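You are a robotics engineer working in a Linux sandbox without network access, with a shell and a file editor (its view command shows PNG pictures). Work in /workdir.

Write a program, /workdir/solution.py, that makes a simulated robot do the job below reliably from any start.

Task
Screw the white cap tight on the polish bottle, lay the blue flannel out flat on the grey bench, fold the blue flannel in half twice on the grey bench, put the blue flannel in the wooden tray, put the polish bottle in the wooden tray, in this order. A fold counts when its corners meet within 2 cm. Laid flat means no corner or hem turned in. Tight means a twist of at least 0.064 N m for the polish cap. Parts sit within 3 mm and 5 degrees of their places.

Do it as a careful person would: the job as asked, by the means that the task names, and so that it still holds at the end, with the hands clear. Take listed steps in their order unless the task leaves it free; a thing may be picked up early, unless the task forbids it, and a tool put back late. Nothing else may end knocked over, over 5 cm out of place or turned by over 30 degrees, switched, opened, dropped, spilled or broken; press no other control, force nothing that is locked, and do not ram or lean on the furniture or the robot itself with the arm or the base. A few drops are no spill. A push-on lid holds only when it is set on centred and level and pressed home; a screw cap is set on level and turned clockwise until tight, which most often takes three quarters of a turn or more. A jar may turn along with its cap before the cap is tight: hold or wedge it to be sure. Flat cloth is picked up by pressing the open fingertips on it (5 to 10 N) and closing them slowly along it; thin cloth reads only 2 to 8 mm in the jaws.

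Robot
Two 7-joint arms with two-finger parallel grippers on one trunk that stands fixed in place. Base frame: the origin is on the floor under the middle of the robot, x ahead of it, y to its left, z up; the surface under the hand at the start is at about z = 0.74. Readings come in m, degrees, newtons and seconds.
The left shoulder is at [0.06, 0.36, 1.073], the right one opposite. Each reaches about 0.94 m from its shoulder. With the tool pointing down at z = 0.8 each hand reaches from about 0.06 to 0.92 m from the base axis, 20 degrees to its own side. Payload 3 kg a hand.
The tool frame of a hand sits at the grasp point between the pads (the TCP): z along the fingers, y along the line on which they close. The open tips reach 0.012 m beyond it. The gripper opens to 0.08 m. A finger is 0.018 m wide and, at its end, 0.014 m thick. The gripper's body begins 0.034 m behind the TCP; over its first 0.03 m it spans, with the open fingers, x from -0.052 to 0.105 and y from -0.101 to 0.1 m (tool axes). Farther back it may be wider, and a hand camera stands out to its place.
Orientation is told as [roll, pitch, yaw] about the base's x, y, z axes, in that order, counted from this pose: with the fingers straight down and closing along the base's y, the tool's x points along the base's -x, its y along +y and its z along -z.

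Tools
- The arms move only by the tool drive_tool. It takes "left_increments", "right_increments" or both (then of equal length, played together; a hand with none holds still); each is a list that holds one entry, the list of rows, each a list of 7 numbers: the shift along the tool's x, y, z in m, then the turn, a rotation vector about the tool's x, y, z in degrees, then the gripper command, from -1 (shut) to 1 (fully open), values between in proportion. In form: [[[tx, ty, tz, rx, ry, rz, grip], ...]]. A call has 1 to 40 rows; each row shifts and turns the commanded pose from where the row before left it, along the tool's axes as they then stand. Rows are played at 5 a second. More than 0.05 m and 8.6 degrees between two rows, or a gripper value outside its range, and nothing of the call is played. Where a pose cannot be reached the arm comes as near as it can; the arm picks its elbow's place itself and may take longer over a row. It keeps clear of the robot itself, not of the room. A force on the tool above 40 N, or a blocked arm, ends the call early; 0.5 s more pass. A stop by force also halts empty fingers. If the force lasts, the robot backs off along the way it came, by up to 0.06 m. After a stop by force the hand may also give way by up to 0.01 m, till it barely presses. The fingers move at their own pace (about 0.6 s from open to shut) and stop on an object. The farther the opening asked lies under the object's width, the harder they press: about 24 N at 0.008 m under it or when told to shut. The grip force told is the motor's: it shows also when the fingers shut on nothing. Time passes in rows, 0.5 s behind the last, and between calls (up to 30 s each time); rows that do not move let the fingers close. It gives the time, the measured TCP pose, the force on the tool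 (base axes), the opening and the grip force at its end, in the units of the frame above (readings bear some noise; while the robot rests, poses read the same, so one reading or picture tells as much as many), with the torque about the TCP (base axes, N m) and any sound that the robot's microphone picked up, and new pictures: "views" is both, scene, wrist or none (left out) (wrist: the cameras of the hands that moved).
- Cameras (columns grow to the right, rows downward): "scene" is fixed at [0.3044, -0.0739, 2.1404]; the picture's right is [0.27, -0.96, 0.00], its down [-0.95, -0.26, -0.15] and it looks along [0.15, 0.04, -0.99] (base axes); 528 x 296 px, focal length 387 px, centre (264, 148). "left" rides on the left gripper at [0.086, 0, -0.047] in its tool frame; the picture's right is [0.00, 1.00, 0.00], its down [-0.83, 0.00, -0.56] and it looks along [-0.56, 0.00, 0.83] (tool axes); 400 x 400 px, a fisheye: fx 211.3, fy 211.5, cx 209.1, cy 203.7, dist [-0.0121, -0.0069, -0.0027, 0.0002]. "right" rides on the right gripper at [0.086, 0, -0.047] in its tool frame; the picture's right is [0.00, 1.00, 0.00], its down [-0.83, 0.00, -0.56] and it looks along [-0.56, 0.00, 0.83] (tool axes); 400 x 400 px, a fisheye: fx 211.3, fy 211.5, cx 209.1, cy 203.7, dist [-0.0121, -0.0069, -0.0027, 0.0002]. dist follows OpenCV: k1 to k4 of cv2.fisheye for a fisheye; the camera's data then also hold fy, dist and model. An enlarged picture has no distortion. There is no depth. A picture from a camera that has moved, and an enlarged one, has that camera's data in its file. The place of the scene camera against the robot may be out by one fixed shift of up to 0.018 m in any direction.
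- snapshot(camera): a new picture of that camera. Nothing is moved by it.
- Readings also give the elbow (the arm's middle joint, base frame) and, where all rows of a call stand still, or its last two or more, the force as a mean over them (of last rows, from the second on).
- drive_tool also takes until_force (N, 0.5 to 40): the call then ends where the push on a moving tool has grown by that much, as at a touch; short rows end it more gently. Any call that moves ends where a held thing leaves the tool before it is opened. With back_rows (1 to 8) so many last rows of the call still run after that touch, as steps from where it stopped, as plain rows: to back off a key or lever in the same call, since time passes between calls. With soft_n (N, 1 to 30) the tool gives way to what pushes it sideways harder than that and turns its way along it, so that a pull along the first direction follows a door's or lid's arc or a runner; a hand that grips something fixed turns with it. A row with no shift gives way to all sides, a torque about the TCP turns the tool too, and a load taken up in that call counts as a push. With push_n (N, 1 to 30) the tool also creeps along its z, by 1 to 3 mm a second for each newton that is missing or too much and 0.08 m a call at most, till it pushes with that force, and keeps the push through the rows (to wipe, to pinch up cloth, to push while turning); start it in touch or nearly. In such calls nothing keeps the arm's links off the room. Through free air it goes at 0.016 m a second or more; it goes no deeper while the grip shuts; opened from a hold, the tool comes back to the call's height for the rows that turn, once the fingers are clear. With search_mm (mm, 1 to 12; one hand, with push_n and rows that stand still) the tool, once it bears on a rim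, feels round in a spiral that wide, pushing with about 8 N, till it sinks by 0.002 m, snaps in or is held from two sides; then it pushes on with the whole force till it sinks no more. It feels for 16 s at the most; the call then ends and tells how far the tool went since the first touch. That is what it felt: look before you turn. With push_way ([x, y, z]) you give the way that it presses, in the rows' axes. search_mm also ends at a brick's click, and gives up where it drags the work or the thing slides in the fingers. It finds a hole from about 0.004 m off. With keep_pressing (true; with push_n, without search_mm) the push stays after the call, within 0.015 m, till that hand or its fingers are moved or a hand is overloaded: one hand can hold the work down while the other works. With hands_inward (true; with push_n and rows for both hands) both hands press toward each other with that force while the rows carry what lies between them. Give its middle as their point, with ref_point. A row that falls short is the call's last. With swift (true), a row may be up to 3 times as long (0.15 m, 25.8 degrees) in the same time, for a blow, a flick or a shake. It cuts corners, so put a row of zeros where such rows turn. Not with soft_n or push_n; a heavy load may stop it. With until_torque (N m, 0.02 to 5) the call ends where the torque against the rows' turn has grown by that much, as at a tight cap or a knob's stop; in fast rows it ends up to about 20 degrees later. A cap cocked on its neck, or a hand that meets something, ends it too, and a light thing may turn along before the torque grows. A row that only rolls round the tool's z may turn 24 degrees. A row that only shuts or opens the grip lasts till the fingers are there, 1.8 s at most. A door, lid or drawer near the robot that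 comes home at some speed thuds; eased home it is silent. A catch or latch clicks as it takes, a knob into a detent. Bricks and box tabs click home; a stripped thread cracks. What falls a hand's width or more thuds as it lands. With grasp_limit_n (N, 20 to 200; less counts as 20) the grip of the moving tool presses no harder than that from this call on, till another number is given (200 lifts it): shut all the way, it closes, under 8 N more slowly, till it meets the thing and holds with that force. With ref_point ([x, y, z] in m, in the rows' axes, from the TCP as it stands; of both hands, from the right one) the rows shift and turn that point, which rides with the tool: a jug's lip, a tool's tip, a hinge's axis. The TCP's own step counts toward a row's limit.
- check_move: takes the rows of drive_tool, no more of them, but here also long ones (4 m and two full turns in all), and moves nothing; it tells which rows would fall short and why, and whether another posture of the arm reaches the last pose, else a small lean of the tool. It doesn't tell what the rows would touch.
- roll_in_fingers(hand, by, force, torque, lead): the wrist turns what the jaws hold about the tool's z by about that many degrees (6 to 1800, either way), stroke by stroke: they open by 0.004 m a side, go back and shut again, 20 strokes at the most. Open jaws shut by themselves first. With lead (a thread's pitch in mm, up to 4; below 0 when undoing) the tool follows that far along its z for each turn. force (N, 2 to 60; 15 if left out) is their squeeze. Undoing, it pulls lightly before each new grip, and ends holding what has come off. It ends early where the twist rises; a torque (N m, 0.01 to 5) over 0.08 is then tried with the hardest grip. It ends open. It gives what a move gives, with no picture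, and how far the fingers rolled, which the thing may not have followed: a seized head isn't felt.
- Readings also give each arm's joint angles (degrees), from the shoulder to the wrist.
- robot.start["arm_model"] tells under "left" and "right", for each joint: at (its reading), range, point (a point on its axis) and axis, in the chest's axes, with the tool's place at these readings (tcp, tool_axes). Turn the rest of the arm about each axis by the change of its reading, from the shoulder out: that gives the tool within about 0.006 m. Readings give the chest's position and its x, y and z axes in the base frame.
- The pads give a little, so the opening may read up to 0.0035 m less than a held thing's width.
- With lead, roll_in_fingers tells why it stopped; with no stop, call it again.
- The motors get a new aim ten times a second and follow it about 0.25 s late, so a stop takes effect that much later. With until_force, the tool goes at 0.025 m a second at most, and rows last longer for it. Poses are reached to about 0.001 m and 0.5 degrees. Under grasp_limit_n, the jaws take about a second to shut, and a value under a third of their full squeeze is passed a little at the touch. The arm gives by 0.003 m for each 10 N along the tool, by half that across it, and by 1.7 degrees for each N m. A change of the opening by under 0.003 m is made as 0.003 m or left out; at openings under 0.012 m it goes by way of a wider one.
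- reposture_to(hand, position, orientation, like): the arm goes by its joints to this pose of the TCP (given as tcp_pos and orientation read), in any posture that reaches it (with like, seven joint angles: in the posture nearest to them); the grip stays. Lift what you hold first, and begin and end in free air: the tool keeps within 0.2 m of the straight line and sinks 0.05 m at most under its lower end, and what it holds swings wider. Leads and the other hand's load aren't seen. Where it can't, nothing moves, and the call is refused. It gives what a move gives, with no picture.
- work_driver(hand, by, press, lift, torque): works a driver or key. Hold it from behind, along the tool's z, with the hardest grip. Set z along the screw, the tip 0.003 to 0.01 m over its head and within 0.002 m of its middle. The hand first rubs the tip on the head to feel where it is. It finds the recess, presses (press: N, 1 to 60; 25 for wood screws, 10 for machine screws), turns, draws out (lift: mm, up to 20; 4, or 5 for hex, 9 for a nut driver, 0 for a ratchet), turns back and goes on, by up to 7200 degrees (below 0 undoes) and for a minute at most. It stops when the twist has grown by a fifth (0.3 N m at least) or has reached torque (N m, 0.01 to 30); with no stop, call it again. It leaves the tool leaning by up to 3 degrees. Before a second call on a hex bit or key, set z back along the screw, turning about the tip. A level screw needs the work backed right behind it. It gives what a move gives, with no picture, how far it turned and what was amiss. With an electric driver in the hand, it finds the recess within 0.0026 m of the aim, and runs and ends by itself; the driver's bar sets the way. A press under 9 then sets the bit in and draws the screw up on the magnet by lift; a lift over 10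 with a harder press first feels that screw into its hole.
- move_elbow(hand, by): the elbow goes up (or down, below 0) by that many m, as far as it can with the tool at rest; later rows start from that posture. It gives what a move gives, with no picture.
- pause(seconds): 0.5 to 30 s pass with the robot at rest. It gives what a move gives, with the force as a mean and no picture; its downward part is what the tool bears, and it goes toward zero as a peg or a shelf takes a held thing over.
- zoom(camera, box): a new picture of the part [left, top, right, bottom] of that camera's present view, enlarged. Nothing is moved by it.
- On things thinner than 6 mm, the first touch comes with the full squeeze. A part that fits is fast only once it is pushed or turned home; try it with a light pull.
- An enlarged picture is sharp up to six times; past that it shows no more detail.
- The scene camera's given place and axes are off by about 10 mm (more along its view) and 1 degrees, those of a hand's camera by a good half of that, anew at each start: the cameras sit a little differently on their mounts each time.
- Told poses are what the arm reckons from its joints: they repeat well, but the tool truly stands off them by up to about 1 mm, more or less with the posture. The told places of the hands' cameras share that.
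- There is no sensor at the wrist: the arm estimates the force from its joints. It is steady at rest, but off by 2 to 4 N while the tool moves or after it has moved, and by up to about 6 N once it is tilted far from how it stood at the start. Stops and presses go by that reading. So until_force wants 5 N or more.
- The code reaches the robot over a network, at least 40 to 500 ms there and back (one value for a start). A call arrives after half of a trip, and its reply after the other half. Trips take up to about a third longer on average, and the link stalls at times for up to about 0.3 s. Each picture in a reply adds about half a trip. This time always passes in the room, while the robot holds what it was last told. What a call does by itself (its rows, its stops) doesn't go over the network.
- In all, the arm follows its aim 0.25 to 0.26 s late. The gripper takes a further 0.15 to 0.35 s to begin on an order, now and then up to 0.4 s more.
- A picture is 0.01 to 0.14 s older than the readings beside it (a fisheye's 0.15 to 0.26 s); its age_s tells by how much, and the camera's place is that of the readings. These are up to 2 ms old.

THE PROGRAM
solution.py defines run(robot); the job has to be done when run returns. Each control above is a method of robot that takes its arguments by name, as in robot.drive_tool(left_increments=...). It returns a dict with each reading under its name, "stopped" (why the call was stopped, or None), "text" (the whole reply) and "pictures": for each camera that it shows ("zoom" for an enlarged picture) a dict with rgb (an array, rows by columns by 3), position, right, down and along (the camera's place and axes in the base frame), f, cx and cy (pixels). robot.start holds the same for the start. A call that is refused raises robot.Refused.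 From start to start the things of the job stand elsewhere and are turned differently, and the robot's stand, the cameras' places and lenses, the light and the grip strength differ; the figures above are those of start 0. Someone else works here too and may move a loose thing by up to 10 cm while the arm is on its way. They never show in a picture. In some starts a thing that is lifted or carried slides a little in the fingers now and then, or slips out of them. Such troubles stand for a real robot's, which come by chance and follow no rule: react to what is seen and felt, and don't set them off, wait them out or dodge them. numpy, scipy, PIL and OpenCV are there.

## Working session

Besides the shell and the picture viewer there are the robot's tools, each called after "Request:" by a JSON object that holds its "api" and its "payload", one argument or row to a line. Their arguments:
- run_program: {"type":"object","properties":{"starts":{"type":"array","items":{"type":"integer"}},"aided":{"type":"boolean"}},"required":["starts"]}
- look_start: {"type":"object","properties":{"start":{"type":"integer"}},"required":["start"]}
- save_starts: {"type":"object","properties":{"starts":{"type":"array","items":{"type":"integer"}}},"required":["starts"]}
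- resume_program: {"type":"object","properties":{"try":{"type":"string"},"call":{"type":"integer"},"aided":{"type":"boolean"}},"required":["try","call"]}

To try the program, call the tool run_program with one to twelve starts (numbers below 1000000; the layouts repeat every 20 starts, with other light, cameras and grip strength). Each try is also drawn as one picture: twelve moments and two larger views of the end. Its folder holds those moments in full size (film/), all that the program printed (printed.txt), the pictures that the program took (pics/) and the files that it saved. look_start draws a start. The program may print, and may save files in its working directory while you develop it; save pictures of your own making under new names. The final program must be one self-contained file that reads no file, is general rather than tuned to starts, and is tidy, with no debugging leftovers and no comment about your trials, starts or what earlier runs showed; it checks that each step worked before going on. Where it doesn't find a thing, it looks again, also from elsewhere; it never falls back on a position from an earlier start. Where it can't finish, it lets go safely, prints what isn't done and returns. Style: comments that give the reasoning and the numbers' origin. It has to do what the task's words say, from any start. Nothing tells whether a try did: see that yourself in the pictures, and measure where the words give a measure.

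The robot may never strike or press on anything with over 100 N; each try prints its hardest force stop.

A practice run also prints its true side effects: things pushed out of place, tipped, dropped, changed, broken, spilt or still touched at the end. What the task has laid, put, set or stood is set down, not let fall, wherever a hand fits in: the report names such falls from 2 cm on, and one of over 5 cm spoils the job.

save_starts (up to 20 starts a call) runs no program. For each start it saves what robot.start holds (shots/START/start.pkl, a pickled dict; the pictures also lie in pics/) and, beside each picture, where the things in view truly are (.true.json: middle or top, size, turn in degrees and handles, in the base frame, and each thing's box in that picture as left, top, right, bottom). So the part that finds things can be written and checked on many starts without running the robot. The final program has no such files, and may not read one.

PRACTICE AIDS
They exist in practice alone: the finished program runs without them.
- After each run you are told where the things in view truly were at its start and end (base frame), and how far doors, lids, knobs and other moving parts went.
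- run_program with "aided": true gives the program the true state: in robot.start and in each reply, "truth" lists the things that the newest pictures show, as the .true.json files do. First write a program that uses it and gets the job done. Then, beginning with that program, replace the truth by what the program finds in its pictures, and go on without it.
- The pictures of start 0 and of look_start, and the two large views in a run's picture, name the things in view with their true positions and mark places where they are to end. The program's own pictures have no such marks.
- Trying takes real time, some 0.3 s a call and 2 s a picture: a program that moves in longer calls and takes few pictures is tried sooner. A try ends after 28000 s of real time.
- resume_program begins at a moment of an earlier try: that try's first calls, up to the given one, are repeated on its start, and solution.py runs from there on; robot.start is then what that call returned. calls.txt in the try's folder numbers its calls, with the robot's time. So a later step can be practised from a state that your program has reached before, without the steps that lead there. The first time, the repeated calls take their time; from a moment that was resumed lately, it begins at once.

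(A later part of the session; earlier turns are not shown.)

```bash
cd /workdir && cat src/b_vision.py
```

```text
# ---------------------------------------------------------------- cameras

def project(picture, points):
    ray = np.asarray(points, float) - picture["position"]
    x, y, z = ray @ picture["right"], ray @ picture["down"], ray @ picture["along"]
    if picture.get("model") == "fisheye":
        radius = np.hypot(x, y) + 1e-12
        angle = np.arctan2(radius, z)
        scale = angle * np.polyval([*picture["dist"][::-1], 1], angle ** 2) / radius
    else:
        scale = 1 / np.maximum(z, 1e-6)
    return np.stack([picture["cx"] + picture["f"] * x * scale,
                     picture["cy"] + picture.get("fy", picture["f"]) * y * scale], -1)


def remounted(picture, error):
    """The picture with its camera shifted and turned by the mount's error, given in tool axes."""
    axes, change = picture["tool"], error - picture.get("error", 0)
    turn = Rotation.from_rotvec(axes @ change[3:]).as_matrix()
    return dict(picture, error=error, position=picture["position"] + axes @ change[:3],
                **{name: turn @ picture[name] for name in ("right", "down", "along")})


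def find_pads(pictures, tcp):
    """The last picture, a point on each open pad, and the pixels at which these show.

    The pads are the only thing that is dark in pictures from different places. The point is where
    a pad's end meets its innermost bulge, at (0.0065, +-0.0368, 0.011) in the tool frame."""
    axes = pictures[-1]["tool"]
    grey = np.max([p["rgb"].mean(2) / np.median(p["rgb"][100:300, 100:300]) for p in pictures], 0)
    grey = cv2.GaussianBlur(grey, (0, 0), 0.7)
    seen = []
    for side in (-1, 1):
        corner = project(pictures[-1], tcp + axes @ [0, side * 0.043, 0.003]).astype(int) - 45
        patch = cv2.resize(grey[corner[1]:corner[1] + 90, corner[0]:corner[0] + 90], None,
                           fx=4, fy=4, interpolation=cv2.INTER_CUBIC)
        dark = patch < 0.52 * np.percentile(patch, 4) + 0.48 * np.median(patch)
        dark = cv2.morphologyEx(dark.astype("u1"), cv2.MORPH_OPEN, disc(25))
        _, labels, stats, middles = cv2.connectedComponentsWithStats(dark)
        weight = stats[1:, cv2.CC_STAT_AREA] / (1 + ((middles[1:] - 180) ** 2).sum(1) / 100 ** 2)
        if len(weight) == 0:
            return None
        rows, columns = np.nonzero(labels == 1 + np.argmax(weight))
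        if not 8000 < len(rows) < 30000:        # a pad covers about 28 x 42 px, here 4 times enlarged
            return None
        end = np.percentile(rows, 2)
        bulge = np.percentile(columns[rows < end + 104], 50 - 48 * side)
        seen.append(corner + (np.array([bulge, end]) + 0.5) / 4 - 0.5)
    marks = tcp + np.array([[0.0065, -0.0368, 0.011], [0.0065, 0.0368, 0.011]]) @ axes.T
    return pictures[-1], marks, np.array(seen)


def fit_mount(pads, views=()):
    """The mount's error that best explains where the pads show and, in `views`, the same points
    on the bench as (picture, places). Returns it with the points' true places and the misfit."""
    spread = np.repeat([0.005, 0.009], 3)       # of the mounts: half the scene camera's, in m and radians
    known = [(pads[0], pads[1], pads[2])] if pads else []
    shown = [(picture, project(picture, on_bench(places))) for picture, places in views]

    def misfit(x):
        off = [(project(remounted(p, x[:6]), marks) - seen) / 0.7 for p, marks, seen in known]
        off += [(project(remounted(p, x[:6]), on_bench(x[6:])) - seen) / 0.4 for p, seen in shown]
        return np.concatenate([x[:6] / spread] + [part.ravel() for part in off])

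    fit = least_squares(misfit, np.append(np.zeros(6), views[0][1] if views else []), x_scale=0.005)
    return fit.x[:6], fit.x[6:].reshape(-1, 2), fit.cost


def on_bench(places, z=BENCH + 0.002):
    places = np.reshape(places, (-1, 2))
    return np.c_[places, np.full(len(places), z)]


def disc(size):
    return cv2.getStructuringElement(cv2.MORPH_ELLIPSE, (size, size))


class Plan:
    """A picture redrawn as seen from straight above, true to scale at one height."""

    def __init__(self, pictures, middle, half, z=BENCH + 0.002, grain=0.001):
        self.grain, self.z = grain, z
        self.origin = np.asarray(middle, float)[:2] - half
        size = np.round(2 * np.broadcast_to(half, 2) / grain).astype(int)
        self.xy = self.place(np.stack(np.meshgrid(np.arange(size[0]), np.arange(size[1])), -1))
        points = np.dstack([self.xy, np.full(self.xy.shape[:2], z)])
        self.rgb = np.zeros((size[1], size[0], 3), "f4")
        self.seen = np.zeros((size[1], size[0]), bool)
        for picture in pictures:
            pixel = project(picture, points).astype("f4")
            height, width = picture["rgb"].shape[:2]
            inside = (pixel > 1).all(-1) & (pixel < [width - 2, height - 2]).all(-1)
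            inside &= open_view(picture, points)
            rgb = cv2.remap(picture["rgb"], pixel[..., 0], pixel[..., 1], cv2.INTER_CUBIC)
            self.rgb[inside] = rgb[inside]
            self.seen |= inside

    def place(self, pixel):
        return self.origin + (np.asarray(pixel) + 0.5) * self.grain

    def tint(self, white):
        """Logarithms of red and of blue over green, less those of the grey bench."""
        return tints(cv2.GaussianBlur(self.rgb, (0, 0), 0.8)) - white

    def outlines(self, mask):
        """The outlines of a mask's blobs in the base frame, the largest first."""
        found = cv2.findContours(mask.astype("u1"), cv2.RETR_EXTERNAL, cv2.CHAIN_APPROX_NONE)[0]
        return [self.place(c[:, 0]) for c in sorted(found, key=cv2.contourArea, reverse=True)]


def open_view(picture, points):
    """Which points lie within the lens's circle and short of the fingers, 14 degrees below its axis."""
    ray = points - picture["position"]
    along = ray @ picture["along"]
    return (along > 0.59 * np.linalg.norm(ray, axis=-1)) & (ray @ picture["down"] < 0.25 * along)


def tints(rgb):
    level = np.log(np.asarray(rgb, "f4") + 8)
    return level[..., [0, 2]] - level[..., [1]]


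def area(outline):
    return cv2.contourArea(np.asarray(outline, "f4"))


# ---------------------------------------------------------------- the flannel in pictures

def blue_mask(plan, white):
    """The flannel is 0.75 bluer than red, so its edge lies at half that; the sheen on its
    ridges brings it down to 0.2. Teal things are no bluer than they are green."""
    tint = plan.tint(white)
    blueness = (tint[..., 1] - tint[..., 0]) * (plan.seen & (tint[..., 1] > 0.04))
    sheen = cv2.erode((blueness > 0.18).astype("u1"), disc(5))
    return cv2.morphologyEx((blueness > 0.38) | sheen, cv2.MORPH_CLOSE, disc(3))


def flannel_outline(plan, white):
    """The outline of the largest blue patch, a point each millimetre, counter-clockwise."""
    found = plan.outlines(blue_mask(plan, white))
    if not found or area(found[0]) < 0.02 ** 2:
        return None
    line = gaussian_filter1d(found[0], 1.0, axis=0, mode="wrap")
    if cv2.contourArea(line.astype("f4"), True) < 0:
        line = line[::-1]
    line = np.vstack([line, line[:1]])
    length = np.append(0, np.cumsum(np.linalg.norm(np.diff(line, axis=0), axis=1)))
    steps = np.arange(0, length[-1], 0.001)
    return np.stack([np.interp(steps, length, line[:, k]) for k in (0, 1)], 1)


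BLUNT = 3.0      # the flaw from which a bend no longer passes for a corner


class Corner:
    """A corner of an outline: tip, way (unit bisector, inward), angle, index on the outline,
    and flaw: about 1 or less for a cut corner lying flat, more for the rounded bend of a fold."""

    def __init__(self, outline, index):
        hems, bend = [], 0
        for side in (-1, 1):
            hem = outline[(index + side * np.arange(4, 25)) % len(outline)]
            middle = hem.mean(0)
            along, across = np.linalg.svd(hem - middle)[2]
            hems.append((middle, along * np.sign(along @ (middle - outline[index]))))
            bend = max(bend, np.abs((hem - middle) @ across).max())
        (a, along_a), (b, along_b) = hems
        self.tip = a + along_a * np.linalg.lstsq(np.c_[along_a, -along_b], b - a, rcond=None)[0][0]
        self.way = unit(along_a + along_b)
        self.angle = np.degrees(np.arccos(np.clip(along_a @ along_b, -1, 1)))
        self.index = index
        blunt = np.linalg.norm(outline - self.tip, axis=1).min()
        self.flaw = abs(self.angle - 90) / 25 + bend / 0.001 + max(0, blunt - 0.002) / 0.002


def inner_angles(outline, arm):
    """The angle at each point of an outline, between the points `arm` millimetres to either side."""
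    back, ahead = np.roll(outline, arm, 0) - outline, np.roll(outline, -arm, 0) - outline
    cross = ahead[:, 0] * back[:, 1] - ahead[:, 1] * back[:, 0]
    return np.degrees(np.arctan2(cross, (back * ahead).sum(1))) % 360


def corners_of(outline, arm=12, widest=135):
    """Where the outline bends outward by more than 45 degrees within `arm` millimetres."""
    angle = inner_angles(outline, arm)
    sharpest = np.min([np.roll(angle, k) for k in range(-arm, arm + 1)], 0)
    return [Corner(outline, i) for i in np.nonzero((angle < widest) & (angle == sharpest))[0]]


def holds_on(outline, point):
    """The places to pinch: corners, blunt bends, under which a corner is often tucked, and
    the place nearest to a point."""
    found = [c for c in corners_of(outline) if c.flaw < BLUNT]
    nearest = np.linalg.norm(outline - point, axis=1).argmin()
    for bend in corners_of(outline, 40) + [Corner(outline, nearest)]:
        tip = outline[bend.index]
        if all(np.linalg.norm(c.tip - tip) > 0.035 for c in found):
            bend.tip, bend.flaw = tip, BLUNT
            bend.way = leftward(unit(outline[(bend.index + 25) % len(outline)] - outline[bend.index - 25]))
            found.append(bend)
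    return found


class Sheet:
    """Straight lines through the four sides of an outline. Their `corners` come in the order
    near left, near right, far right, far left; `gaps` tells how far the cloth stays off each,
    `points` its angle there, and `dent` how far it strays from the lines elsewhere."""

    def __init__(self, outline):
        box = cv2.boxPoints(cv2.minAreaRect(outline.astype("f4"))).astype(float)
        box = box[np.argsort([(bearing(p - box.mean(0)) - 90) % 360 for p in box])]
        sides = np.roll(box, -1, 0) - box
        depths = np.array([(outline - a) @ leftward(unit(side)) for a, side in zip(box, sides)])
        normals, offsets = [], []
        for k, (a, side) in enumerate(zip(box, sides)):
            hem = outline[(depths.argmin(0) == k) & (np.abs((outline - a) @ side / (side @ side) - 0.5) < 0.38)]
            line = [*unit(side), *a]
            if len(hem) > 20:
                line = cv2.fitLine((1000 * hem).astype("f4"), cv2.DIST_HUBER, 0, 0.01, 0.01).ravel() / [1, 1, 1000, 1000]
            normals.append(leftward(line[:2]))
            offsets.append(normals[-1] @ line[2:])
        normals, offsets = np.array(normals), np.array(offsets)
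        self.place(np.array([np.linalg.lstsq(normals[[k - 1, k]], offsets[[k - 1, k]], rcond=None)[0]
                             for k in range(4)]))
        to_corners = np.linalg.norm(outline[:, None] - self.corners, axis=-1)
        self.gaps = to_corners.min(0)
        self.points = np.array([inner_angles(outline, 7)[near].min() for near in (to_corners < self.gaps + 0.002).T])
        self.dent = np.abs(outline @ normals.T - offsets).min(1)[to_corners.min(1) > 0.05].max(initial=0)
        self.outline = outline

    def place(self, corners):
        self.corners, self.middle = corners, corners.mean(0)
        lengthwise = (corners[2] + corners[3] - corners[0] - corners[1]) / 2
        self.ahead, self.length = unit(lengthwise), np.linalg.norm(lengthwise)
        self.left = leftward(self.ahead)
        self.width = (corners[0] + corners[3] - corners[1] - corners[2]) @ self.left / 2


def edge_along(outline, point, way):
    """Where the outline is met on going from `point` along `way`, over a fingertip's width."""
    ahead, aside = ((outline - point) @ np.c_[way, leftward(way)]).T
    met = ahead[(np.abs(aside) < 0.008) & (ahead > 0)]
    if len(met) == 0:
        raise Failed("an edge of the flannel is not to be seen")
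    return point + way * np.median(met[met < met.min() + 0.015])


# ---------------------------------------------------------------- the hard things in pictures

TRAY = np.array([0.32, 0.235])      # outside; its rim is 0.025 high and 0.005 thick
RIM, FLOOR = BENCH + 0.025, BENCH + 0.005
CAP_RADIUS, CAP_HEIGHT = 0.0125, 0.017
NECK = BENCH + 0.1055               # the white insert in the bottle's mouth, 0.0165 across
CAPPED = BENCH + 0.108              # the top of the cap once it is screwed down
BOTTLE_RADIUS = 0.021


def grey_mask(plan, white):
    """The bare bench: no tint, and neither much darker nor much lighter than most of it."""
    level = cv2.GaussianBlur(plan.rgb.mean(2), (0, 0), 0.8)
    plain = plan.seen & (np.abs(plan.tint(white)).max(2) < 0.07)
    usual = np.percentile(level[plain], 60) if plain.any() else 1
    return plain & (level > 0.55 * usual) & (level < 1.35 * usual)


def front_edge(picture, white):
    """The x of the bench's front edge, where the largest grey patch ends toward the robot.
    About 0.007 m of that patch is the slab's front face."""
    plan = Plan([picture], (0.42, picture["position"][1]), (0.27, 0.2), z=BENCH, grain=0.002)
    grey = cv2.morphologyEx(grey_mask(plan, white).astype("u1"), cv2.MORPH_OPEN, disc(9))
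    _, labels, stats, _ = cv2.connectedComponentsWithStats(grey)
    bench = labels == 1 + np.argmax(stats[1:, cv2.CC_STAT_AREA])
    return 0.007 + plan.origin[0] + plan.grain * np.median(bench.argmax(1)[bench.any(1)])


class Tray:
    """`along` points down its length, away from the robot, and `across` to its left."""

    def __init__(self, middle, yaw):
        self.middle, self.along, self.across = np.array(middle), heading(yaw), heading(yaw + 90)
        self.right = self.at(0, -TRAY[1] / 2)[1] - TRAY[0] / 2 * abs(self.along[1])

    def at(self, along, across):
        return self.middle + along * self.along + across * self.across

    def local(self, points):
        return (np.asarray(points) - self.middle) @ np.c_[self.along, self.across]

    def outside(self, points):
        return (np.abs(self.local(points)) - TRAY / 2).max(-1)


def find_tray(picture, white):
    """Fits the tray's outline to a dark brown patch: red 0.37 over green, where the light
    wood of the next bench has 0.17. The flannel may lie in it."""
    plan = Plan([picture], (0.7, picture["position"][1]), (0.38, 0.5), z=RIM, grain=0.002)
    tint = plan.tint(white)
    brown = plan.seen & (tint[..., 0] > 0.24) & (tint[..., 1] < -0.1)
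    inner = cv2.erode(plan.seen.astype("u1"), disc(7))
    for outline in plan.outlines(cv2.morphologyEx(brown.astype("u1"), cv2.MORPH_CLOSE, disc(3)))[:3]:
        column, row = ((outline - plan.origin) / plan.grain).astype(int).T
        edge = outline[inner[row, column] > 0]
        middle, _, yaw = cv2.minAreaRect(outline.astype("f4"))
        if len(edge) < 150:
            continue
        fit = least_squares(lambda p: Tray(p[:2], p[2]).outside(edge) + 0.001, [*middle, (yaw + 45) % 90 - 45],
                            loss="cauchy", f_scale=0.004, x_scale=[0.01, 0.01, 3])
        tray = Tray(fit.x[:2], fit.x[2])
        on_rim = tray.local(edge[np.abs(fit.fun) < 0.008])
        if len(on_rim) > 0.5 * len(edge) and np.all(np.ptp(on_rim, axis=0) > (0.1, 0.21)):
            return tray
    return None


def white_discs(picture, white, middle, half, z, radius):
    """Middles of white discs of this radius at this height, the clearest first. A third of
    the rim may be faint, since a cap's white wall adjoins its top on the camera's side."""
    plan = Plan([picture], middle, half, z, 0.0005 if half < 0.08 else 0.001)
    level = cv2.GaussianBlur(np.log(np.maximum(plan.rgb[..., 2], 0) + 8), (0, 0), 0.7)
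    ways = heading(np.arange(0, 360, 15)).T

    def ring(image, size):
        return np.array([cv2.warpAffine(image, np.c_[np.eye(2), -way * size / plan.grain], image.shape[::-1])
                         for way in ways])

    score = np.sort(ring(level, radius - 0.003) - ring(level, radius + 0.003), 0)[8]
    plain = (plan.seen & (np.abs(plan.tint(white)).max(2) < 0.12)).astype("f4")
    score *= (ring(plain, radius / 2).mean(0) > 0.8) & (ring(plan.seen.astype("f4"), radius + 0.004).min(0) > 0.9)
    steps = ring(level, radius - 0.001) - ring(level, radius + 0.001)
    near = int(0.007 / plan.grain)
    peaks = np.argwhere((score > 0.1) & (score == cv2.dilate(score, disc(3 * near | 1))))
    found = []
    for row, column in sorted(peaks, key=lambda p: -score[tuple(p)]):
        part = np.s_[row - near:row + near + 1, column - near:column + near + 1]
        free = ways @ unit(plan.xy[row, column] - picture["position"][:2]) > -0.3
        fit = np.tanh(steps[free][(np.s_[:], *part)] / 0.3).mean(0)
        weight = np.maximum(fit - 0.85 * fit.max(), 1e-6)
        found.append(np.average(plan.xy[part].reshape(-1, 2), 0, weight.ravel()))
    return found


def colours_round(picture, xy, radius, z):
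    ring = on_bench(xy + radius * heading(np.arange(0, 360, 15)).T, z)
    pixel = project(picture, ring).astype("f4")[None]
    return cv2.remap(picture["rgb"], pixel[..., 0], pixel[..., 1], cv2.INTER_LINEAR)[0]


def find_bottles(picture, white, middle, half, capped):
    """The bottle is a white top over an amber shoulder, 1.0 redder than blue; the tray has 0.6."""
    z, radius = (CAPPED, CAP_RADIUS) if capped else (NECK, 0.0082)
    for xy in white_discs(picture, white, middle, half, z, radius):
        tint = tints(colours_round(picture, xy, 0.017, BENCH + 0.075)) - white
        if np.mean((tint[:, 0] - tint[:, 1] > 0.72) & (tint[:, 1] < -0.25)) > 0.5:
            yield xy


def find_caps(picture, white, middle, half):
    """White discs with bare bench round them; the cap is at least 1.5 times as bright as that."""
    for xy in white_discs(picture, white, middle, half, BENCH + CAP_HEIGHT, CAP_RADIUS):
        top, beside, round_it = (colours_round(picture, xy, radius, z) for radius, z in (
            (0.005, BENCH + CAP_HEIGHT), (0.017, BENCH + CAP_HEIGHT), (0.03, BENCH)))
        bare = [np.mean(np.abs(tints(rgb) - white).max(1) < 0.12) for rgb in (beside, round_it)]
        if bare[0] > 0.6 and bare[1] > 0.4 and np.median(top.mean(1)) > 1.4 * np.median(round_it.mean(1)):
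            yield xy
```

```bash
cd /workdir && ls runs | grep ^060 && python3 dev/st.py '060_start96[1-3]' '.' '.' | cut -c1-220
```

```text
060_start960
060_start961
060_start962
060_start963
060_start965
060_start966
060_start968
060_start969
060_start971
060_start972
060_start973
060_start976
== 060_start961
  # cap height 0.00040000000000006697
 look    0.26 top81 z2,1,2,2 (-76,-138) (43,-188) (170,-122) at (541,-248) MAX 246 w80.1
  # sheet [0.181, 0.184, 0.032] [0.025, 0.079, 0.006, 0.082] [166.0, 142.0, 177.0, 171.0] [[0.588, -0.204], [0.465, -0.518], [0.71, -0.342], [0.625, -0.152]]
 look    0.37 top52 z1,13,1,2 0-3 (30,-192) 1-2 (-116,-173) w33.9
  # sheet [0.182, 0.272, 0.034] [0.065, 0.003, 0.073, 0.015] [109.0, 152.0, 148.0, 105.0] [[0.405, -0.133], [0.499, -0.441], [0.513, -0.521], [0.699, -0.245]]
 look    0.98 top22 z2,1,7,1 sides 310 391 295 377 w34.2
  # sheet [0.386, 0.311, 0.003] [0.003, 0.006, 0.009, 0.017] [123.0, 127.0, 102.0, 122.0] [[0.374, -0.109], [0.337, -0.416], [0.725, -0.464], [0.752, -0.153]]
 flat    0.98 top22 z2,1,7,1 sides 310 391 295 377 w34.2
  # mount [1.7, 1.4, -1.2, 2.3, -5.6, 9.4] 3.2 [[3.0, -3.0], [-0.0, -2.0], [-2.0, -8.0], [10.0, 9.0]]
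  # skew -0.02174675779727006
 swept   0.89 top20 z2,1,6,1 sides 315 346 305 343 w2.4 w2.7
 carry   0.89 top35 z2,1,6,1 sides 314 347 305 343 w2.4 w2.7
 carry   0.49 top28 z2,4,1,1 0-3 (-2,8) 1-2 (2,5) w2.4 w2.4
 fold_once 0.51 top7 z2,4,1,1 0-3 (-2,8) 1-2 (2,5) w29.4
  # sheet [0.195, 0.316, 0.002] [0.003, 0.005, 0.001, 0.001] [[0.341, -0.132], [0.339, -0.449], [0.534, -0.449], [0.536, -0.135]]
 turn_for_second_fold 0.51 top6 z2,4,1,1 0-3 (7,2) 1-2 (6,-1) w79.8
  # sheet [0.315, 0.195, 0.003] [0.007, 0.0, 0.001, 0.004] [[0.341, -0.146], [0.351, -0.34], [0.662, -0.332], [0.66, -0.137]]
  113 fold_again:1079 t268+4.4(5) l[0.357, -0.161, 0.852][3, 0, -89] w43 (row 16: the arm would meet the other arm; short by 0.016 m and 0.0 degrees)
  # trouble a pose was out of reach
 fold_again 0.51 top6 z2,4,1,1 0-3 (7,2) 1-2 (6,-1) w39.9
  # sheet [0.315, 0.195, 0.003] [0.007, 0.0, 0.001, 0.003] [[0.341, -0.146], [0.351, -0.341], [0.662, -0.332], [0.66, -0.137]]
  121 fold_again:1079 t288+4.4(5) l[0.36, -0.162, 0.85][3, 0, -88] w43.5 (row 16: the arm would meet the other arm; short by 0.013 m and 0.0 degrees)
  # trouble a pose was out of reach
 fold_again 0.51 top6 z2,4,1,1 0-3 (7,2) 1-2 (6,-1) w39.9
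  # sheet [0.315, 0.195, 0.003] [0.006, 0.0, 0.001, 0.004] [[0.34, -0.146], [0.351, -0.34], [0.662, -0.332], [0.66, -0.136]]
  129 fold_again:1079 t309+4.7(5) l[0.358, -0.163, 0.851][3, 0, -88] w43 (row 16: the arm would meet the other arm; short by 0.012 m and 0.0 degrees)
  # trouble a pose was out of reach
  130 let_go:788 t311+1.5(1) l[0.358, -0.163, 0.863][3, 0, -88] w39.6 F[ (row 1: the arm would meet the other arm; short by 0.008 m and 0.0 degrees)
  131 park:205 t312+0.9(1) l[0.358, -0.163, 0.863][3, 0, -88] w39.6 F[1, (row 1: the arm would meet the other arm; short by 0.033 m and 0.0 degrees)
  FAILED a pose was out of reach
  132 run:1471 t313+1.5(1) l[0.358, -0.163, 0.863][3, 0, -88] w79.5 F[1, (row 1: the arm would meet the other arm; short by 0.043 m and 0.0 degrees)
== 060_start962
  # trouble the cap is not where it was
  # cap height 0.00040000000000006697
 look    0.3 top70 z1,1,1,1 0-3 (-25,-154) 1-2 (-135,-65) w80.0
  # sheet [0.194, 0.198, 0.029] [0.003, 0.074, 0.014, 0.061] [164.0, 147.0, 177.0, 174.0] [[0.582, -0.186], [0.551, -0.51], [0.773, -0.264], [0.603, -0.129]]
 look    0.39 top63 z1,1,1,4 0-3 (50,-218) 1-2 (-111,-138) w33.9
  # sheet [0.318, 0.142, 0.022] [0.037, 0.079, 0.059, 0.008] [158.0, 163.0, 162.0, 177.0] [[0.479, -0.094], [0.476, -0.049], [0.556, -0.486], [0.735, -0.198]]
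 look    0.99 top12 z7,1,6,9 sides 314 392 304 383 w33.9
  # sheet [0.39, 0.312, 0.003] [0.002, 0.005, 0.004, 0.008] [109.0, 121.0, 100.0, 118.0] [[0.406, -0.036], [0.375, -0.343], [0.768, -0.388], [0.787, -0.073]]
 flat    0.99 top12 z7,1,6,9 sides 314 392 304 383 w33.9
  # mount [-0.1, -3.3, 4.6, 1.8, -0.6, 1.4] 3.1 [[0.0, -3.0], [-4.0, 2.0], [-1.0, -2.0], [2.0, 9.0]]
  # skew -0.024227717367084147
 swept   0.9 top27 z7,1,5,9 sides 316 349 307 345 w2.3 w3.5
 carry   0.9 top34 z7,1,5,9 sides 314 350 306 346 w2.3 w2.3
 carry   0.49 top30 z10,4,1,1 0-3 (-5,5) 1-2 (1,5) w2.3 w2.3
 fold_once 0.52 top11 z11,4,1,1 0-3 (-4,5) 1-2 (1,5) w30.4
  # sheet [0.196, 0.315, 0.002] [0.001, 0.006, 0.001, 0.0] [[0.387, -0.064], [0.379, -0.382], [0.576, -0.382], [0.581, -0.07]]
 turn_for_second_fold 0.51 top12 z12,4,1,1 0-3 (5,5) 1-2 (6,0) w80.0
  # sheet [0.315, 0.195, 0.002] [0.007, 0.0, 0.0, 0.001] [[0.367, -0.075], [0.373, -0.272], [0.684, -0.27], [0.687, -0.076]]
  132 fold_again:1079 t309+3.9(5) l[0.384, -0.095, 0.844][3, 0, -90] w44 (row 14: the arm would meet the other arm; short by 0.006 m and 0.0 degrees)
  # trouble a pose was out of reach
 fold_again 0.51 top12 z12,4,1,1 0-3 (5,5) 1-2 (6,0) w39.9
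  # sheet [0.316, 0.196, 0.002] [0.007, 0.0, 0.0, 0.001] [[0.368, -0.075], [0.374, -0.271], [0.685, -0.27], [0.688, -0.075]]
  140 fold_again:1079 t328+3.6(5) l[0.386, -0.095, 0.845][3, 0, -90] w44 (row 14: the arm would meet the other arm; short by 0.006 m and 0.0 degrees)
  # trouble a pose was out of reach
 fold_again 0.51 top12 z12,4,1,1 0-3 (5,5) 1-2 (6,0) w39.9
  # sheet [0.315, 0.196, 0.003] [0.007, 0.0, 0.0, 0.001] [[0.367, -0.075], [0.373, -0.271], [0.684, -0.271], [0.687, -0.075]]
  148 fold_again:1079 t349+3.7(5) l[0.385, -0.095, 0.848][3, 0, -90] w44 (row 14: the arm would meet the other arm; short by 0.009 m and 0.0 degrees)
  # trouble a pose was out of reach
 fold_again 0.51 top12 z12,4,1,1 0-3 (5,5) 1-2 (6,0) w39.9
  # sheet [0.315, 0.195, 0.002] [0.006, 0.0, 0.0, 0.001] [[0.367, -0.077], [0.373, -0.272], [0.684, -0.271], [0.687, -0.076]]
  FAILED a fold of the flannel has not come out even
== 060_start963
  # cap height 0.0006000000000000449
 look    0.29 top75 z1,1,1,2 (-35,-121) (62,-153) (202,-130) at (571,-128) MAX 240 w80.0
  # sheet [0.217, 0.171, 0.027] [0.0, 0.076, 0.005, 0.02] [180.0, 136.0, 153.0, 171.0] [[0.595, -0.128], [0.501, -0.402], [0.765, -0.247], [0.738, -0.13]]
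 look    0.99 top15 z1,1,6,1 sides 314 394 292 377 w34.0
  # sheet [0.393, 0.311, 0.005] [0.003, 0.007, 0.004, 0.022] [132.0, 144.0, 104.0, 172.0] [[0.43, -0.037], [0.4, -0.344], [0.8, -0.383], [0.813, -0.069]]
 look    0.99 top13 z1,1,6,1 sides 314 393 291 379 w79.8
  # sheet [0.392, 0.309, 0.004] [0.001, 0.004, 0.002, 0.021] [105.0, 107.0, 93.0, 161.0] [[0.441, -0.038], [0.423, -0.344], [0.815, -0.377], [0.831, -0.066]]
  90 hang_and_lay:847 t188+1.6(6) r[0.774, -0.115, 0.795][-20, 11, -120] (row 4: joint 2, 7 at its end (1 is at the shoulder); short by 0.006 m and 8.0 degrees)
  # trouble a pose was out of reach
 look    0.93 top33 z1,1,5,1 sides 318 397 249 378 w39.8
  # sheet [0.371, 0.307, 0.019] [0.003, 0.006, 0.015, 0.004] [108.0, 118.0, 100.0, 166.0] [[0.457, -0.035], [0.428, -0.35], [0.828, -0.376], [0.797, -0.074]]
 look    0.97 top22 z1,1,5,4 sides 318 396 274 388 w79.8
  # sheet [0.387, 0.306, 0.015] [0.003, 0.005, 0.006, 0.01] [101.0, 102.0, 101.0, 159.0] [[0.449, -0.036], [0.438, -0.349], [0.836, -0.362], [0.824, -0.062]]
 look    0.99 top9 z1,1,6,9 sides 317 393 301 392 w0.0
  # sheet [0.389, 0.312, 0.007] [0.002, 0.004, 0.005, 0.002] [102.0, 102.0, 94.0, 149.0] [[0.455, -0.032], [0.44, -0.345], [0.832, -0.367], [0.84, -0.056]]
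 flat    0.99 top9 z1,1,6,9 sides 317 393 301 392 w0.0
  # mount [4.2, 0.1, 3.4, 6.4, -2.2, -10.1] 7.1 [[-0.0, -5.0], [2.0, 0.0], [2.0, -2.0], [-6.0, 9.0]]
  # skew -0.025507243935543242
 swept   0.9 top17 z1,1,6,9 sides 317 351 309 349 w2.2 w2.2
 carry   0.9 top36 z1,1,6,8 sides 316 352 307 351 w2.2 w2.2
 carry   0.48 top28 z13,5,1,1 0-3 (-3,8) 1-2 (-1,6) w2.2 w2.2
 fold_once 0.5 top13 z13,5,1,1 0-3 (-3,8) 1-2 (-1,6) w30.2
  # sheet [0.195, 0.318, 0.002] [0.002, 0.005, 0.001, 0.001] [[0.436, -0.05], [0.44, -0.372], [0.634, -0.367], [0.632, -0.054]]
 turn_for_second_fold 0.51 top13 z13,5,1,1 0-3 (8,5) 1-2 (5,4) w80.0
  # sheet [0.316, 0.195, 0.003] [0.006, 0.0, 0.001, 0.001] [[0.407, -0.09], [0.448, -0.28], [0.753, -0.228], [0.725, -0.034]]
  133 fold_again:1079 t294+4.1(5) l[0.426, -0.104, 0.848][3, 0, -80] w44 (row 14: the arm would meet the other arm; short by 0.012 m and 0.0 degrees)
  # trouble a pose was out of reach
 fold_again 0.51 top13 z13,5,1,1 0-3 (8,5) 1-2 (5,4) w40.0
  # sheet [0.316, 0.195, 0.003] [0.005, 0.0, 0.001, 0.0] [[0.408, -0.09], [0.449, -0.279], [0.753, -0.226], [0.725, -0.032]]
  141 fold_again:1079 t312+3.7(5) l[0.428, -0.105, 0.843][3, 0, -80] w44 (row 14: the arm would meet the other arm; short by 0.007 m and 0.0 degrees)
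  # trouble a pose was out of reach
 fold_again 0.51 top13 z13,5,1,1 0-3 (8,5) 1-2 (5,4) w40.0
  # sheet [0.316, 0.195, 0.003] [0.006, 0.001, 0.001, 0.0] [[0.407, -0.091], [0.448, -0.28], [0.753, -0.227], [0.725, -0.033]]
  149 fold_again:1079 t331+3.7(5) l[0.429, -0.11, 0.843][3, 0, -80] w44. (row 14: the arm would meet the other arm; short by 0.004 m and 0.0 degrees)
  # trouble a pose was out of reach
  150 let_go:788 t333+1.3(1) l[0.429, -0.109, 0.853][3, 0, -80] w40.3 F[ (row 1: the arm would meet the other arm; short by 0.01 m and 0.0 degrees)
  151 park:205 t333+0.8(1) l[0.428, -0.109, 0.854][3, 0, -80] w40.3 F[1, (row 1: the arm would meet the other arm; short by 0.037 m and 0.0 degrees)
  FAILED a pose was out of reach
  152 run:1471 t335+1.4(1) l[0.428, -0.109, 0.854][3, 0, -80] w80.0 F[1, (row 1: the arm would meet the other arm; short by 0.032 m and 0.0 degrees)
```

```bash
cd /workdir && grep -n -A6 -B6 "^113 " runs/060_start961/log.txt | cut -c1-260; echo; grep -n "fold_again" runs/060_start960/log.txt | cut -c1-200 | head; echo;  grep -n "fold_again" runs/060_start973/log.txt | cut -c1-200 | head -4; ls runs/060_start961 | head -30
```

```text
130-108 slide:1049 t255+7.5(33) r[0.502, -0.236, 0.755][0, 0, 90] w79.8 F[0, -2, 4]  
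131-109 slide:1050 t257+1.4(4) r[0.502, -0.236, 0.878][0, 0, 90] w79.8 F[0, 1, -1]  
132-110 survey:643 t259+2.4(3) r[0.502, -0.22, 1.116][0, 0, 90] w79.8 F[1, -1, -1]  
133-S turn_for_second_fold [[0.66, -0.139, 0.742], [0.345, -0.151, 0.744], [0.339, -0.15, 0.741], [0.653, -0.141, 0.741]] 0.51 0.746 sides [0.315, 0.007, 0.314, 0.007]
134-# sheet [0.315, 0.195, 0.003] [0.007, 0.0, 0.001, 0.004] [[0.341, -0.146], [0.351, -0.34], [0.662, -0.332], [0.66, -0.137]]
135-112 fold_again:1079 t263+3.9(4) r[0.369, -0.319, 0.84][2, -13, 92] w43.8 F[2, -1, 0]  
136:113 fold_again:1079 t268+4.4(5) l[0.357, -0.161, 0.852][3, 0, -89] w43.5 F[0, 2, 0]  left hand out of reach, approached as far as the arm can: row 16 (row 16: the arm would meet the other arm; short by 0.016 m and 0.0 degrees)
137-# trouble a pose was out of reach
138-114 let_go:788 t269+1.5(1) l[0.358, -0.161, 0.872][3, 0, -89] w39.6 F[0, 0, -1]  
139-115 park:205 t274+4.5(4) l[0.378, 0.42, 1.001][0, 0, -89] w39.6 F[1, 0, 0]  
140-116 let_go:788 t275+1.4(1) r[0.369, -0.319, 0.86][2, -13, 92] w39.9 F[1, 0, 0]  
141-117 park:205 t277+2.3(2) r[0.4, -0.55, 1.0][0, 0, 92] w39.9 F[1, 0, 0]  
142-118 survey:643 t280+3.1(4) r[0.503, -0.223, 1.113][0, 0, 92] w39.9 F[1, 0, 0]  

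140:118 fold_again:1079 t261+3.6(4) r[0.373, -0.386, 0.84][-2, -14, 95] w44.1 F[1, 1, 0]  
141:119 fold_again:1079 t266+4.6(6) l[0.354, -0.238, 0.84][3, 0, -86] w44.4 F[-1, 2, 0]  
156:127 fold_again:1109 t286+2.6(8) l[0.595, -0.22, 0.775][0, 0, -85] w79.8 F[-1, 1, 1] r[0.608, -0.366, 0.774][0, -14, 95] w79.4 F[0, -1, 1]  
158:128 fold_again:1112 t290+4.0(16) l[0.688, -0.212, 0.769][13, -15, -87] w79.8 F[-4, 2, 8] r[0.701, -0.357, 0.763][0, -14, 95] w79.4 F[0, 0, 0]  
160:129 fold_again:1115 t291+1.2(3) l[0.687, -0.211, 0.874][14, -15, -87] w79.8 F[1, 2, 0] r[0.701, -0.358, 0.879][0, -14, 95] w79.4 F[0, 1, 0]  
163:S fold_again [[0.702, -0.208, 0.743], [0.701, -0.213, 0.752], [0.693, -0.21, 0.752], [0.694, -0.212, 0.741]] 0.26 0.758 sides [0.01, 0.009, 0.011, 0.009]

240:201 fold_again:1079 t414+3.9(5) r[0.444, -0.261, 0.841][-3, 0, 90] w43.9 F[0, 0, 0]  
241:202 fold_again:1079 t418+4.1(5) l[0.44, -0.111, 0.84][3, -14, -90] w44.4 F[-1, 1, 1]  
256:210 fold_again:1109 t439+2.4(10) l[0.678, -0.103, 0.775][0, -14, -87] w79.8 F[-1, 0, 0] r[0.684, -0.249, 0.775][0, 0, 93] w80.0 F[0, 0, 0]  
258:211 fold_again:1112 t443+3.9(18) l[0.772, -0.099, 0.765][9, -20, -89] w79.8 F[-2, -1, 5] r[0.778, -0.244, 0.763][0, 0, 93] w80.0 F[0, 0, 1]  
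c001_left.jpg
c001_right.jpg
c002_left.jpg
c002_right.jpg
c003_left.jpg
c003_right.jpg
c004_left.jpg
c004_right.jpg
c005_left.jpg
c005_right.jpg
c006_left.jpg
c006_right.jpg
c008_left.jpg
c011_left.jpg
c017_left.jpg
c042_right.jpg
c043_zoom.jpg
c045_right.jpg
c056_right.jpg
c057_zoom.jpg
c059_right.jpg
c068_left.jpg
c086_right.jpg
c087_zoom.jpg
c088_right.jpg
c089_zoom.jpg
c090_right.jpg
c091_zoom.jpg
c098_left.jpg
c098_right.jpg
```

```bash
cd /workdir && python3 dev/st.py '060_start960' '.' '.' | cut -c1-220;  python3 dev/st.py '060_start973' '.' '.' | cut -c1-220;  python3 dev/st.py '060_start969' '.' '.' | cut -c1-220 | head -24
```

```text
== 060_start960
  # cap height 9.999999999998899e-05
 look    0.3 top61 z1,1,5,2 0-3 (-45,-93) 1-2 (-131,43) w80.1
  # sheet [0.201, 0.174, 0.025] [0.005, 0.058, 0.009, 0.017] [173.0, 139.0, 172.0, 155.0] [[0.505, -0.208], [0.383, -0.418], [0.666, -0.37], [0.623, -0.224]]
 look    0.99 top8 z1,1,6,1 sides 313 390 298 391 w33.9
  # sheet [0.389, 0.311, 0.004] [0.004, 0.008, 0.005, 0.012] [128.0, 139.0, 100.0, 131.0] [[0.328, -0.175], [0.296, -0.483], [0.688, -0.53], [0.71, -0.218]]
 look    1.0 top8 z1,1,6,1 sides 313 390 302 393 w80.1
  # sheet [0.394, 0.309, 0.004] [0.002, 0.006, 0.004, 0.009] [102.0, 116.0, 86.0, 118.0] [[0.351, -0.183], [0.328, -0.489], [0.723, -0.527], [0.74, -0.217]]
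 flat    1.0 top8 z1,1,6,1 sides 313 390 302 393 w80.1
  # mount [3.4, -3.6, 0.0, -1.0, -3.1, -4.1] 3.6 [[2.0, -3.0], [-4.0, 4.0], [2.0, -4.0], [1.0, 5.0]]
  # skew -0.027302542163903033
 swept   0.9 top18 z1,1,6,1 sides 317 350 308 351 w2.4 w2.4
 carry   0.91 top35 z1,1,6,1 sides 317 353 308 354 w2.4 w2.4
 carry   0.49 top28 z1,5,1,1 0-3 (-6,7) 1-2 (1,5) w2.4 w2.4
 fold_once 0.5 top8 z1,5,1,1 0-3 (-6,7) 1-2 (1,5) w30.4
  # sheet [0.196, 0.316, 0.002] [0.006, 0.006, 0.001, 0.0] [[0.34, -0.188], [0.335, -0.507], [0.53, -0.507], [0.536, -0.196]]
 turn_for_second_fold 0.51 top8 z1,5,1,1 0-3 (6,7) 1-2 (6,0) w80.1
  # sheet [0.315, 0.195, 0.002] [0.008, 0.001, 0.0, 0.005] [[0.336, -0.215], [0.357, -0.409], [0.664, -0.386], [0.656, -0.192]]
 swept   0.47 top21 z1,9,3,1 0-3 (6,7) 1-2 (1,2) w4.6 w4.6
  # swept [0.355, -0.415] [0.337, -0.22] {'left': 0.0046, 'right': 0.0046}
 carry   0.31 top121 z1,108,100,1 (6,7) (-158,-18) (-158,-20) at (630,-194) MAX 197 w4.2 w4.6
  # target [0.654, -0.385] [0.639, -0.189]
 carry   0.26 top94 z1,82,74,1 (6,7) (-71,-5) (-72,-7) at (630,-194) MAX 112 w4.2 w4.6
  # target [0.654, -0.386] [0.636, -0.188]
 carry   0.26 top43 z1,30,22,1 (6,7) (-39,-3) (-39,-6) at (630,-194) MAX 54 w4.2 w4.6
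 opened  0.26 top22 z2,17,17,1 (6,7) (3,3) (-4,3) at (630,-193) MAX 18 w79.8 w79.4
 wiped   0.26 top17 z2,12,14,1 (8,4) (7,-1) (-1,1) at (694,-212) MAX 15 w79.8 w79.4
 fold_again 0.26 top18 z3,12,12,1 (8,4) (7,-1) (-1,2) at (694,-212) MAX 13 w79.4
  # sheet [0.157, 0.199, 0.001] [0.004, 0.001, 0.001, 0.0] [[0.552, -0.159], [0.497, -0.354], [0.647, -0.399], [0.702, -0.21]]
 slid    0.26 top18 z3,12,12,1 (6,-7) (1,-7) (2,1) at (628,-328) MAX 13 w79.4
  # transfer right [-0.0, -0.0]
 swept   0.25 top40 z2,14,20,1 (5,-7) (1,-5) (14,24) at (629,-325) MAX 36 w2.8
 scoop   0.24 top45 z2,14,17,1 (6,-7) (1,-4) (14,23) at (630,-319) MAX 34 w2.8
 down    0.26 top35 z7,18,19,6 (7,-3) (2,-1) (23,31) at (670,-106) MAX 40 w2.8
 tray    0.27 top27 z7,18,17,6 (7,-3) (3,-1) (26,31) at (670,-105) MAX 41 w35.7
  # outside -0.022894993426211874
  # trouble the bottle is not where it was
  # trouble the bottle is not where it was
  # trouble the bottle is not where it was
  # trouble the bottle is not where it was
  FAILED the bottle could not be moved
== 060_start973
  # cap height 0.0006000000000000449
 look    0.26 top68 z1,1,2,2 (-59,-111) (30,-160) (176,-136) at (568,-139) MAX 236 w80.0
  # sheet [0.186, 0.184, 0.024] [0.007, 0.055, 0.02, 0.026] [177.0, 141.0, 142.0, 166.0] [[0.57, -0.153], [0.5, -0.374], [0.762, -0.256], [0.63, -0.086]]
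 look    0.69 top35 z23,1,2,4 0-3 (-350,-16) 1-2 (-348,91) w33.8
  # sheet [0.375, 0.231, 0.033] [0.013, 0.018, 0.02, 0.054] [167.0, 120.0, 176.0, 147.0] [[0.474, -0.096], [0.415, -0.253], [0.807, -0.329], [0.83, -0.025]]
 look    0.55 top51 z7,1,1,26 0-3 (8,301) 1-2 (-126,142) w33.8
  # sheet [0.225, 0.298, 0.014] [0.009, 0.002, 0.016, 0.019] [121.0, 176.0, 116.0, 168.0] [[0.499, -0.183], [0.62, -0.427], [0.808, -0.407], [0.745, -0.082]]
 look    0.58 top38 z7,1,1,20 0-3 (0,277) 1-2 (-122,136) w80.0
  # sheet [0.24, 0.298, 0.017] [0.008, 0.007, 0.002, 0.014] [112.0, 175.0, 154.0, 137.0] [[0.562, -0.189], [0.68, -0.431], [0.89, -0.41], [0.815, -0.085]]
 look    0.6 top38 z8,1,1,18 0-3 (-13,281) 1-2 (-108,152) w34.3
  # sheet [0.241, 0.301, 0.022] [0.035, 0.002, 0.002, 0.009] [115.0, 160.0, 179.0, 128.0] [[0.461, -0.124], [0.593, -0.379], [0.785, -0.344], [0.733, -0.026]]
 look    0.95 top19 z1,1,2,5 sides 276 380 311 370 w33.8
  # sheet [0.379, 0.309, 0.009] [0.001, 0.006, 0.006, 0.027] [120.0, 119.0, 120.0, 117.0] [[0.425, -0.091], [0.418, -0.399], [0.784, -0.395], [0.817, -0.085]]
 look    0.98 top14 z5,1,2,6 sides 275 381 311 385 w80.0
  # sheet [0.392, 0.308, 0.004] [0.002, 0.005, 0.009, 0.025] [105.0, 118.0, 125.0, 117.0] [[0.452, -0.082], [0.445, -0.391], [0.832, -0.391], [0.849, -0.084]]
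 flat    0.98 top14 z5,1,2,6 sides 275 381 311 385 w80.0
  # mount [6.6, -2.2, 2.4, 1.2, -2.8, -0.1] 8.8 [[0.0, -7.0], [1.0, -4.0], [5.0, -19.0], [15.0, 14.0]]
  # skew 0.026237299037136
 swept   0.89 top18 z3,1,2,6 sides 279 345 315 344 w2.3 w2.3
 carry   0.89 top34 z4,1,2,5 sides 279 345 313 346 w2.3 w2.3
 carry   0.47 top28 z7,1,4,12 0-3 (10,21) 1-2 (2,-9) w2.3 w2.3
 fold_once 0.5 top19 z6,1,4,11 0-3 (11,21) 1-2 (2,-9) w30.4
  # sheet [0.194, 0.312, 0.003] [0.005, 0.005, 0.001, 0.002] [[0.435, -0.078], [0.435, -0.39], [0.627, -0.391], [0.632, -0.078]]
 turn_for_second_fold 0.5 top19 z6,1,3,12 0-3 (-21,11) 1-2 (7,3) w80.0
  # sheet [0.314, 0.193, 0.002] [0.002, 0.003, 0.006, 0.001] [[0.424, -0.089], [0.427, -0.284], [0.739, -0.283], [0.739, -0.091]]
 swept   0.46 top33 z1,1,33,8 0-3 (-22,11) 1-2 (6,-3) w6.2 w9.4
  # swept [0.426, -0.28] [0.422, -0.086] {'left': 0.0062, 'right': 0.0094}
 carry   0.31 top129 z1,100,129,8 (-22,11) (-164,7) (-155,-1) at (720,-277) MAX 196 w6.0 w9.0
  # target [0.737, -0.276] [0.724, -0.084]
 carry   0.26 top98 z1,70,98,8 (-22,11) (-72,8) (-61,0) at (720,-277) MAX 108 w6.0 w9.0
  # target [0.73, -0.274] [0.72, -0.08]
 carry   0.26 top48 z1,21,48,19 (-19,9) (-46,15) (-38,8) at (718,-278) MAX 50 w6.0 w9.0
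 opened  0.26 top30 z1,29,30,16 (-21,9) (-24,10) (4,9) at (720,-278) MAX 38 w79.8 w80.0
 wiped   0.27 top21 z1,18,14,7 (-23,9) (-10,9) (10,9) at (758,-277) MAX 35 w79.8 w80.0
 fold_again 0.27 top20 z1,19,10,6 (-24,8) (-11,8) (10,8) at (758,-277) MAX 35 w80.0
  # sheet [0.16, 0.197, 0.003] [0.001, 0.004, 0.009, 0.005] [[0.608, -0.083], [0.605, -0.279], [0.771, -0.276], [0.763, -0.078]]
 slid    0.26 top21 z1,21,14,8 (7,24) (7,13) (8,-9) at (609,-240) MAX 35 w80.0
  # transfer right [0.0, -0.001]
 swept   0.26 top26 z1,20,12,7 (8,24) (6,22) (9,-8) at (608,-242) MAX 33 w2.1
 scoop   0.25 top33 z1,20,12,7 (8,24) (7,22) (9,-8) at (608,-242) MAX 33 w2.1
 down    0.27 top32 z7,24,20,15 (6,23) (4,32) (10,-7) at (597,-30) MAX 39 w2.1
 tray    0.27 top31 z6,24,19,15 (6,24) (3,32) (10,-6) at (597,-30) MAX 38 w35.7
  # outside -0.004437439308887611
  # trouble the bottle is not where it was
  # trouble the bottle is not where it was
  # trouble the bottle is not where it was
  # trouble the bottle is not where it was
  FAILED the bottle could not be moved
== 060_start969
  # cap height 0.00029999999999996696
 look    0.3 top70 z1,1,1,4 0-3 (-42,-108) 1-2 (-152,11) w80.0
  # sheet [0.199, 0.172, 0.03] [0.002, 0.082, 0.011, 0.037] [171.0, 136.0, 155.0, 173.0] [[0.608, -0.185], [0.403, -0.426], [0.732, -0.327], [0.659, -0.167]]
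 look    0.99 top7 z1,1,6,2 sides 313 392 305 390 w34.0
  # sheet [0.389, 0.309, 0.002] [0.002, 0.005, 0.006, 0.007] [112.0, 122.0, 91.0, 111.0] [[0.387, -0.1], [0.354, -0.404], [0.748, -0.455], [0.765, -0.142]]
 look    0.99 top8 z1,1,6,2 sides 312 391 307 391 w79.6
  # sheet [0.392, 0.308, 0.002] [0.001, 0.004, 0.005, 0.006] [101.0, 121.0, 90.0, 110.0] [[0.403, -0.11], [0.38, -0.413], [0.773, -0.456], [0.789, -0.145]]
 flat    0.99 top8 z1,1,6,2 sides 312 391 307 391 w79.6
  # mount [0.8, 3.3, -10.6, 3.5, 0.9, -11.2] 6.7 [[2.0, -2.0], [-2.0, 5.0], [2.0, -1.0], [-2.0, 3.0]]
  # skew -0.03397821682074618
 swept   0.89 top27 z1,1,5,3 sides 315 349 312 347 w6.0 w2.5
 carry   0.9 top34 z1,1,5,2 sides 314 350 311 350 w2.5 w2.5
 carry   0.49 top29 z3,4,1,1 0-3 (-6,8) 1-2 (0,9) w2.5 w2.5
 fold_once 0.51 top6 z3,4,1,1 0-3 (-5,8) 1-2 (0,9) w29.7
  # sheet [0.195, 0.315, 0.002] [0.003, 0.007, 0.001, 0.001] [[0.39, -0.119], [0.384, -0.439], [0.58, -0.437], [0.583, -0.127]]
 turn_for_second_fold 0.51 top4 z3,4,1,1 0-3 (7,6) 1-2 (9,2) w79.8
  # sheet [0.315, 0.194, 0.003] [0.008, 0.001, 0.0, 0.003] [[0.37, -0.131], [0.378, -0.326], [0.687, -0.324], [0.691, -0.131]]
  106 gather:995 t266+1.7(2) l[0.386, -0.157, 0.83][3, 0, -90] w43.7 F[0 (row 1: the arm would meet the other arm; short by 0.014 m and 0.0 degrees)
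  # trouble a pose was out of reach
 fold_again 0.51 top4 z3,4,1,1 0-3 (7,6) 1-2 (9,2) w39.8
  # sheet [0.315, 0.195, 0.003] [0.008, 0.0, 0.0, 0.003] [[0.37, -0.131], [0.378, -0.326], [0.687, -0.324], [0.691, -0.13]]
  115 gather:995 t290+1.8(2) l[0.386, -0.154, 0.834][3, 0, -90] w43.7 F[ (row 1: the arm would meet the other arm; short by 0.018 m and 0.0 degrees)
  # trouble a pose was out of reach
```

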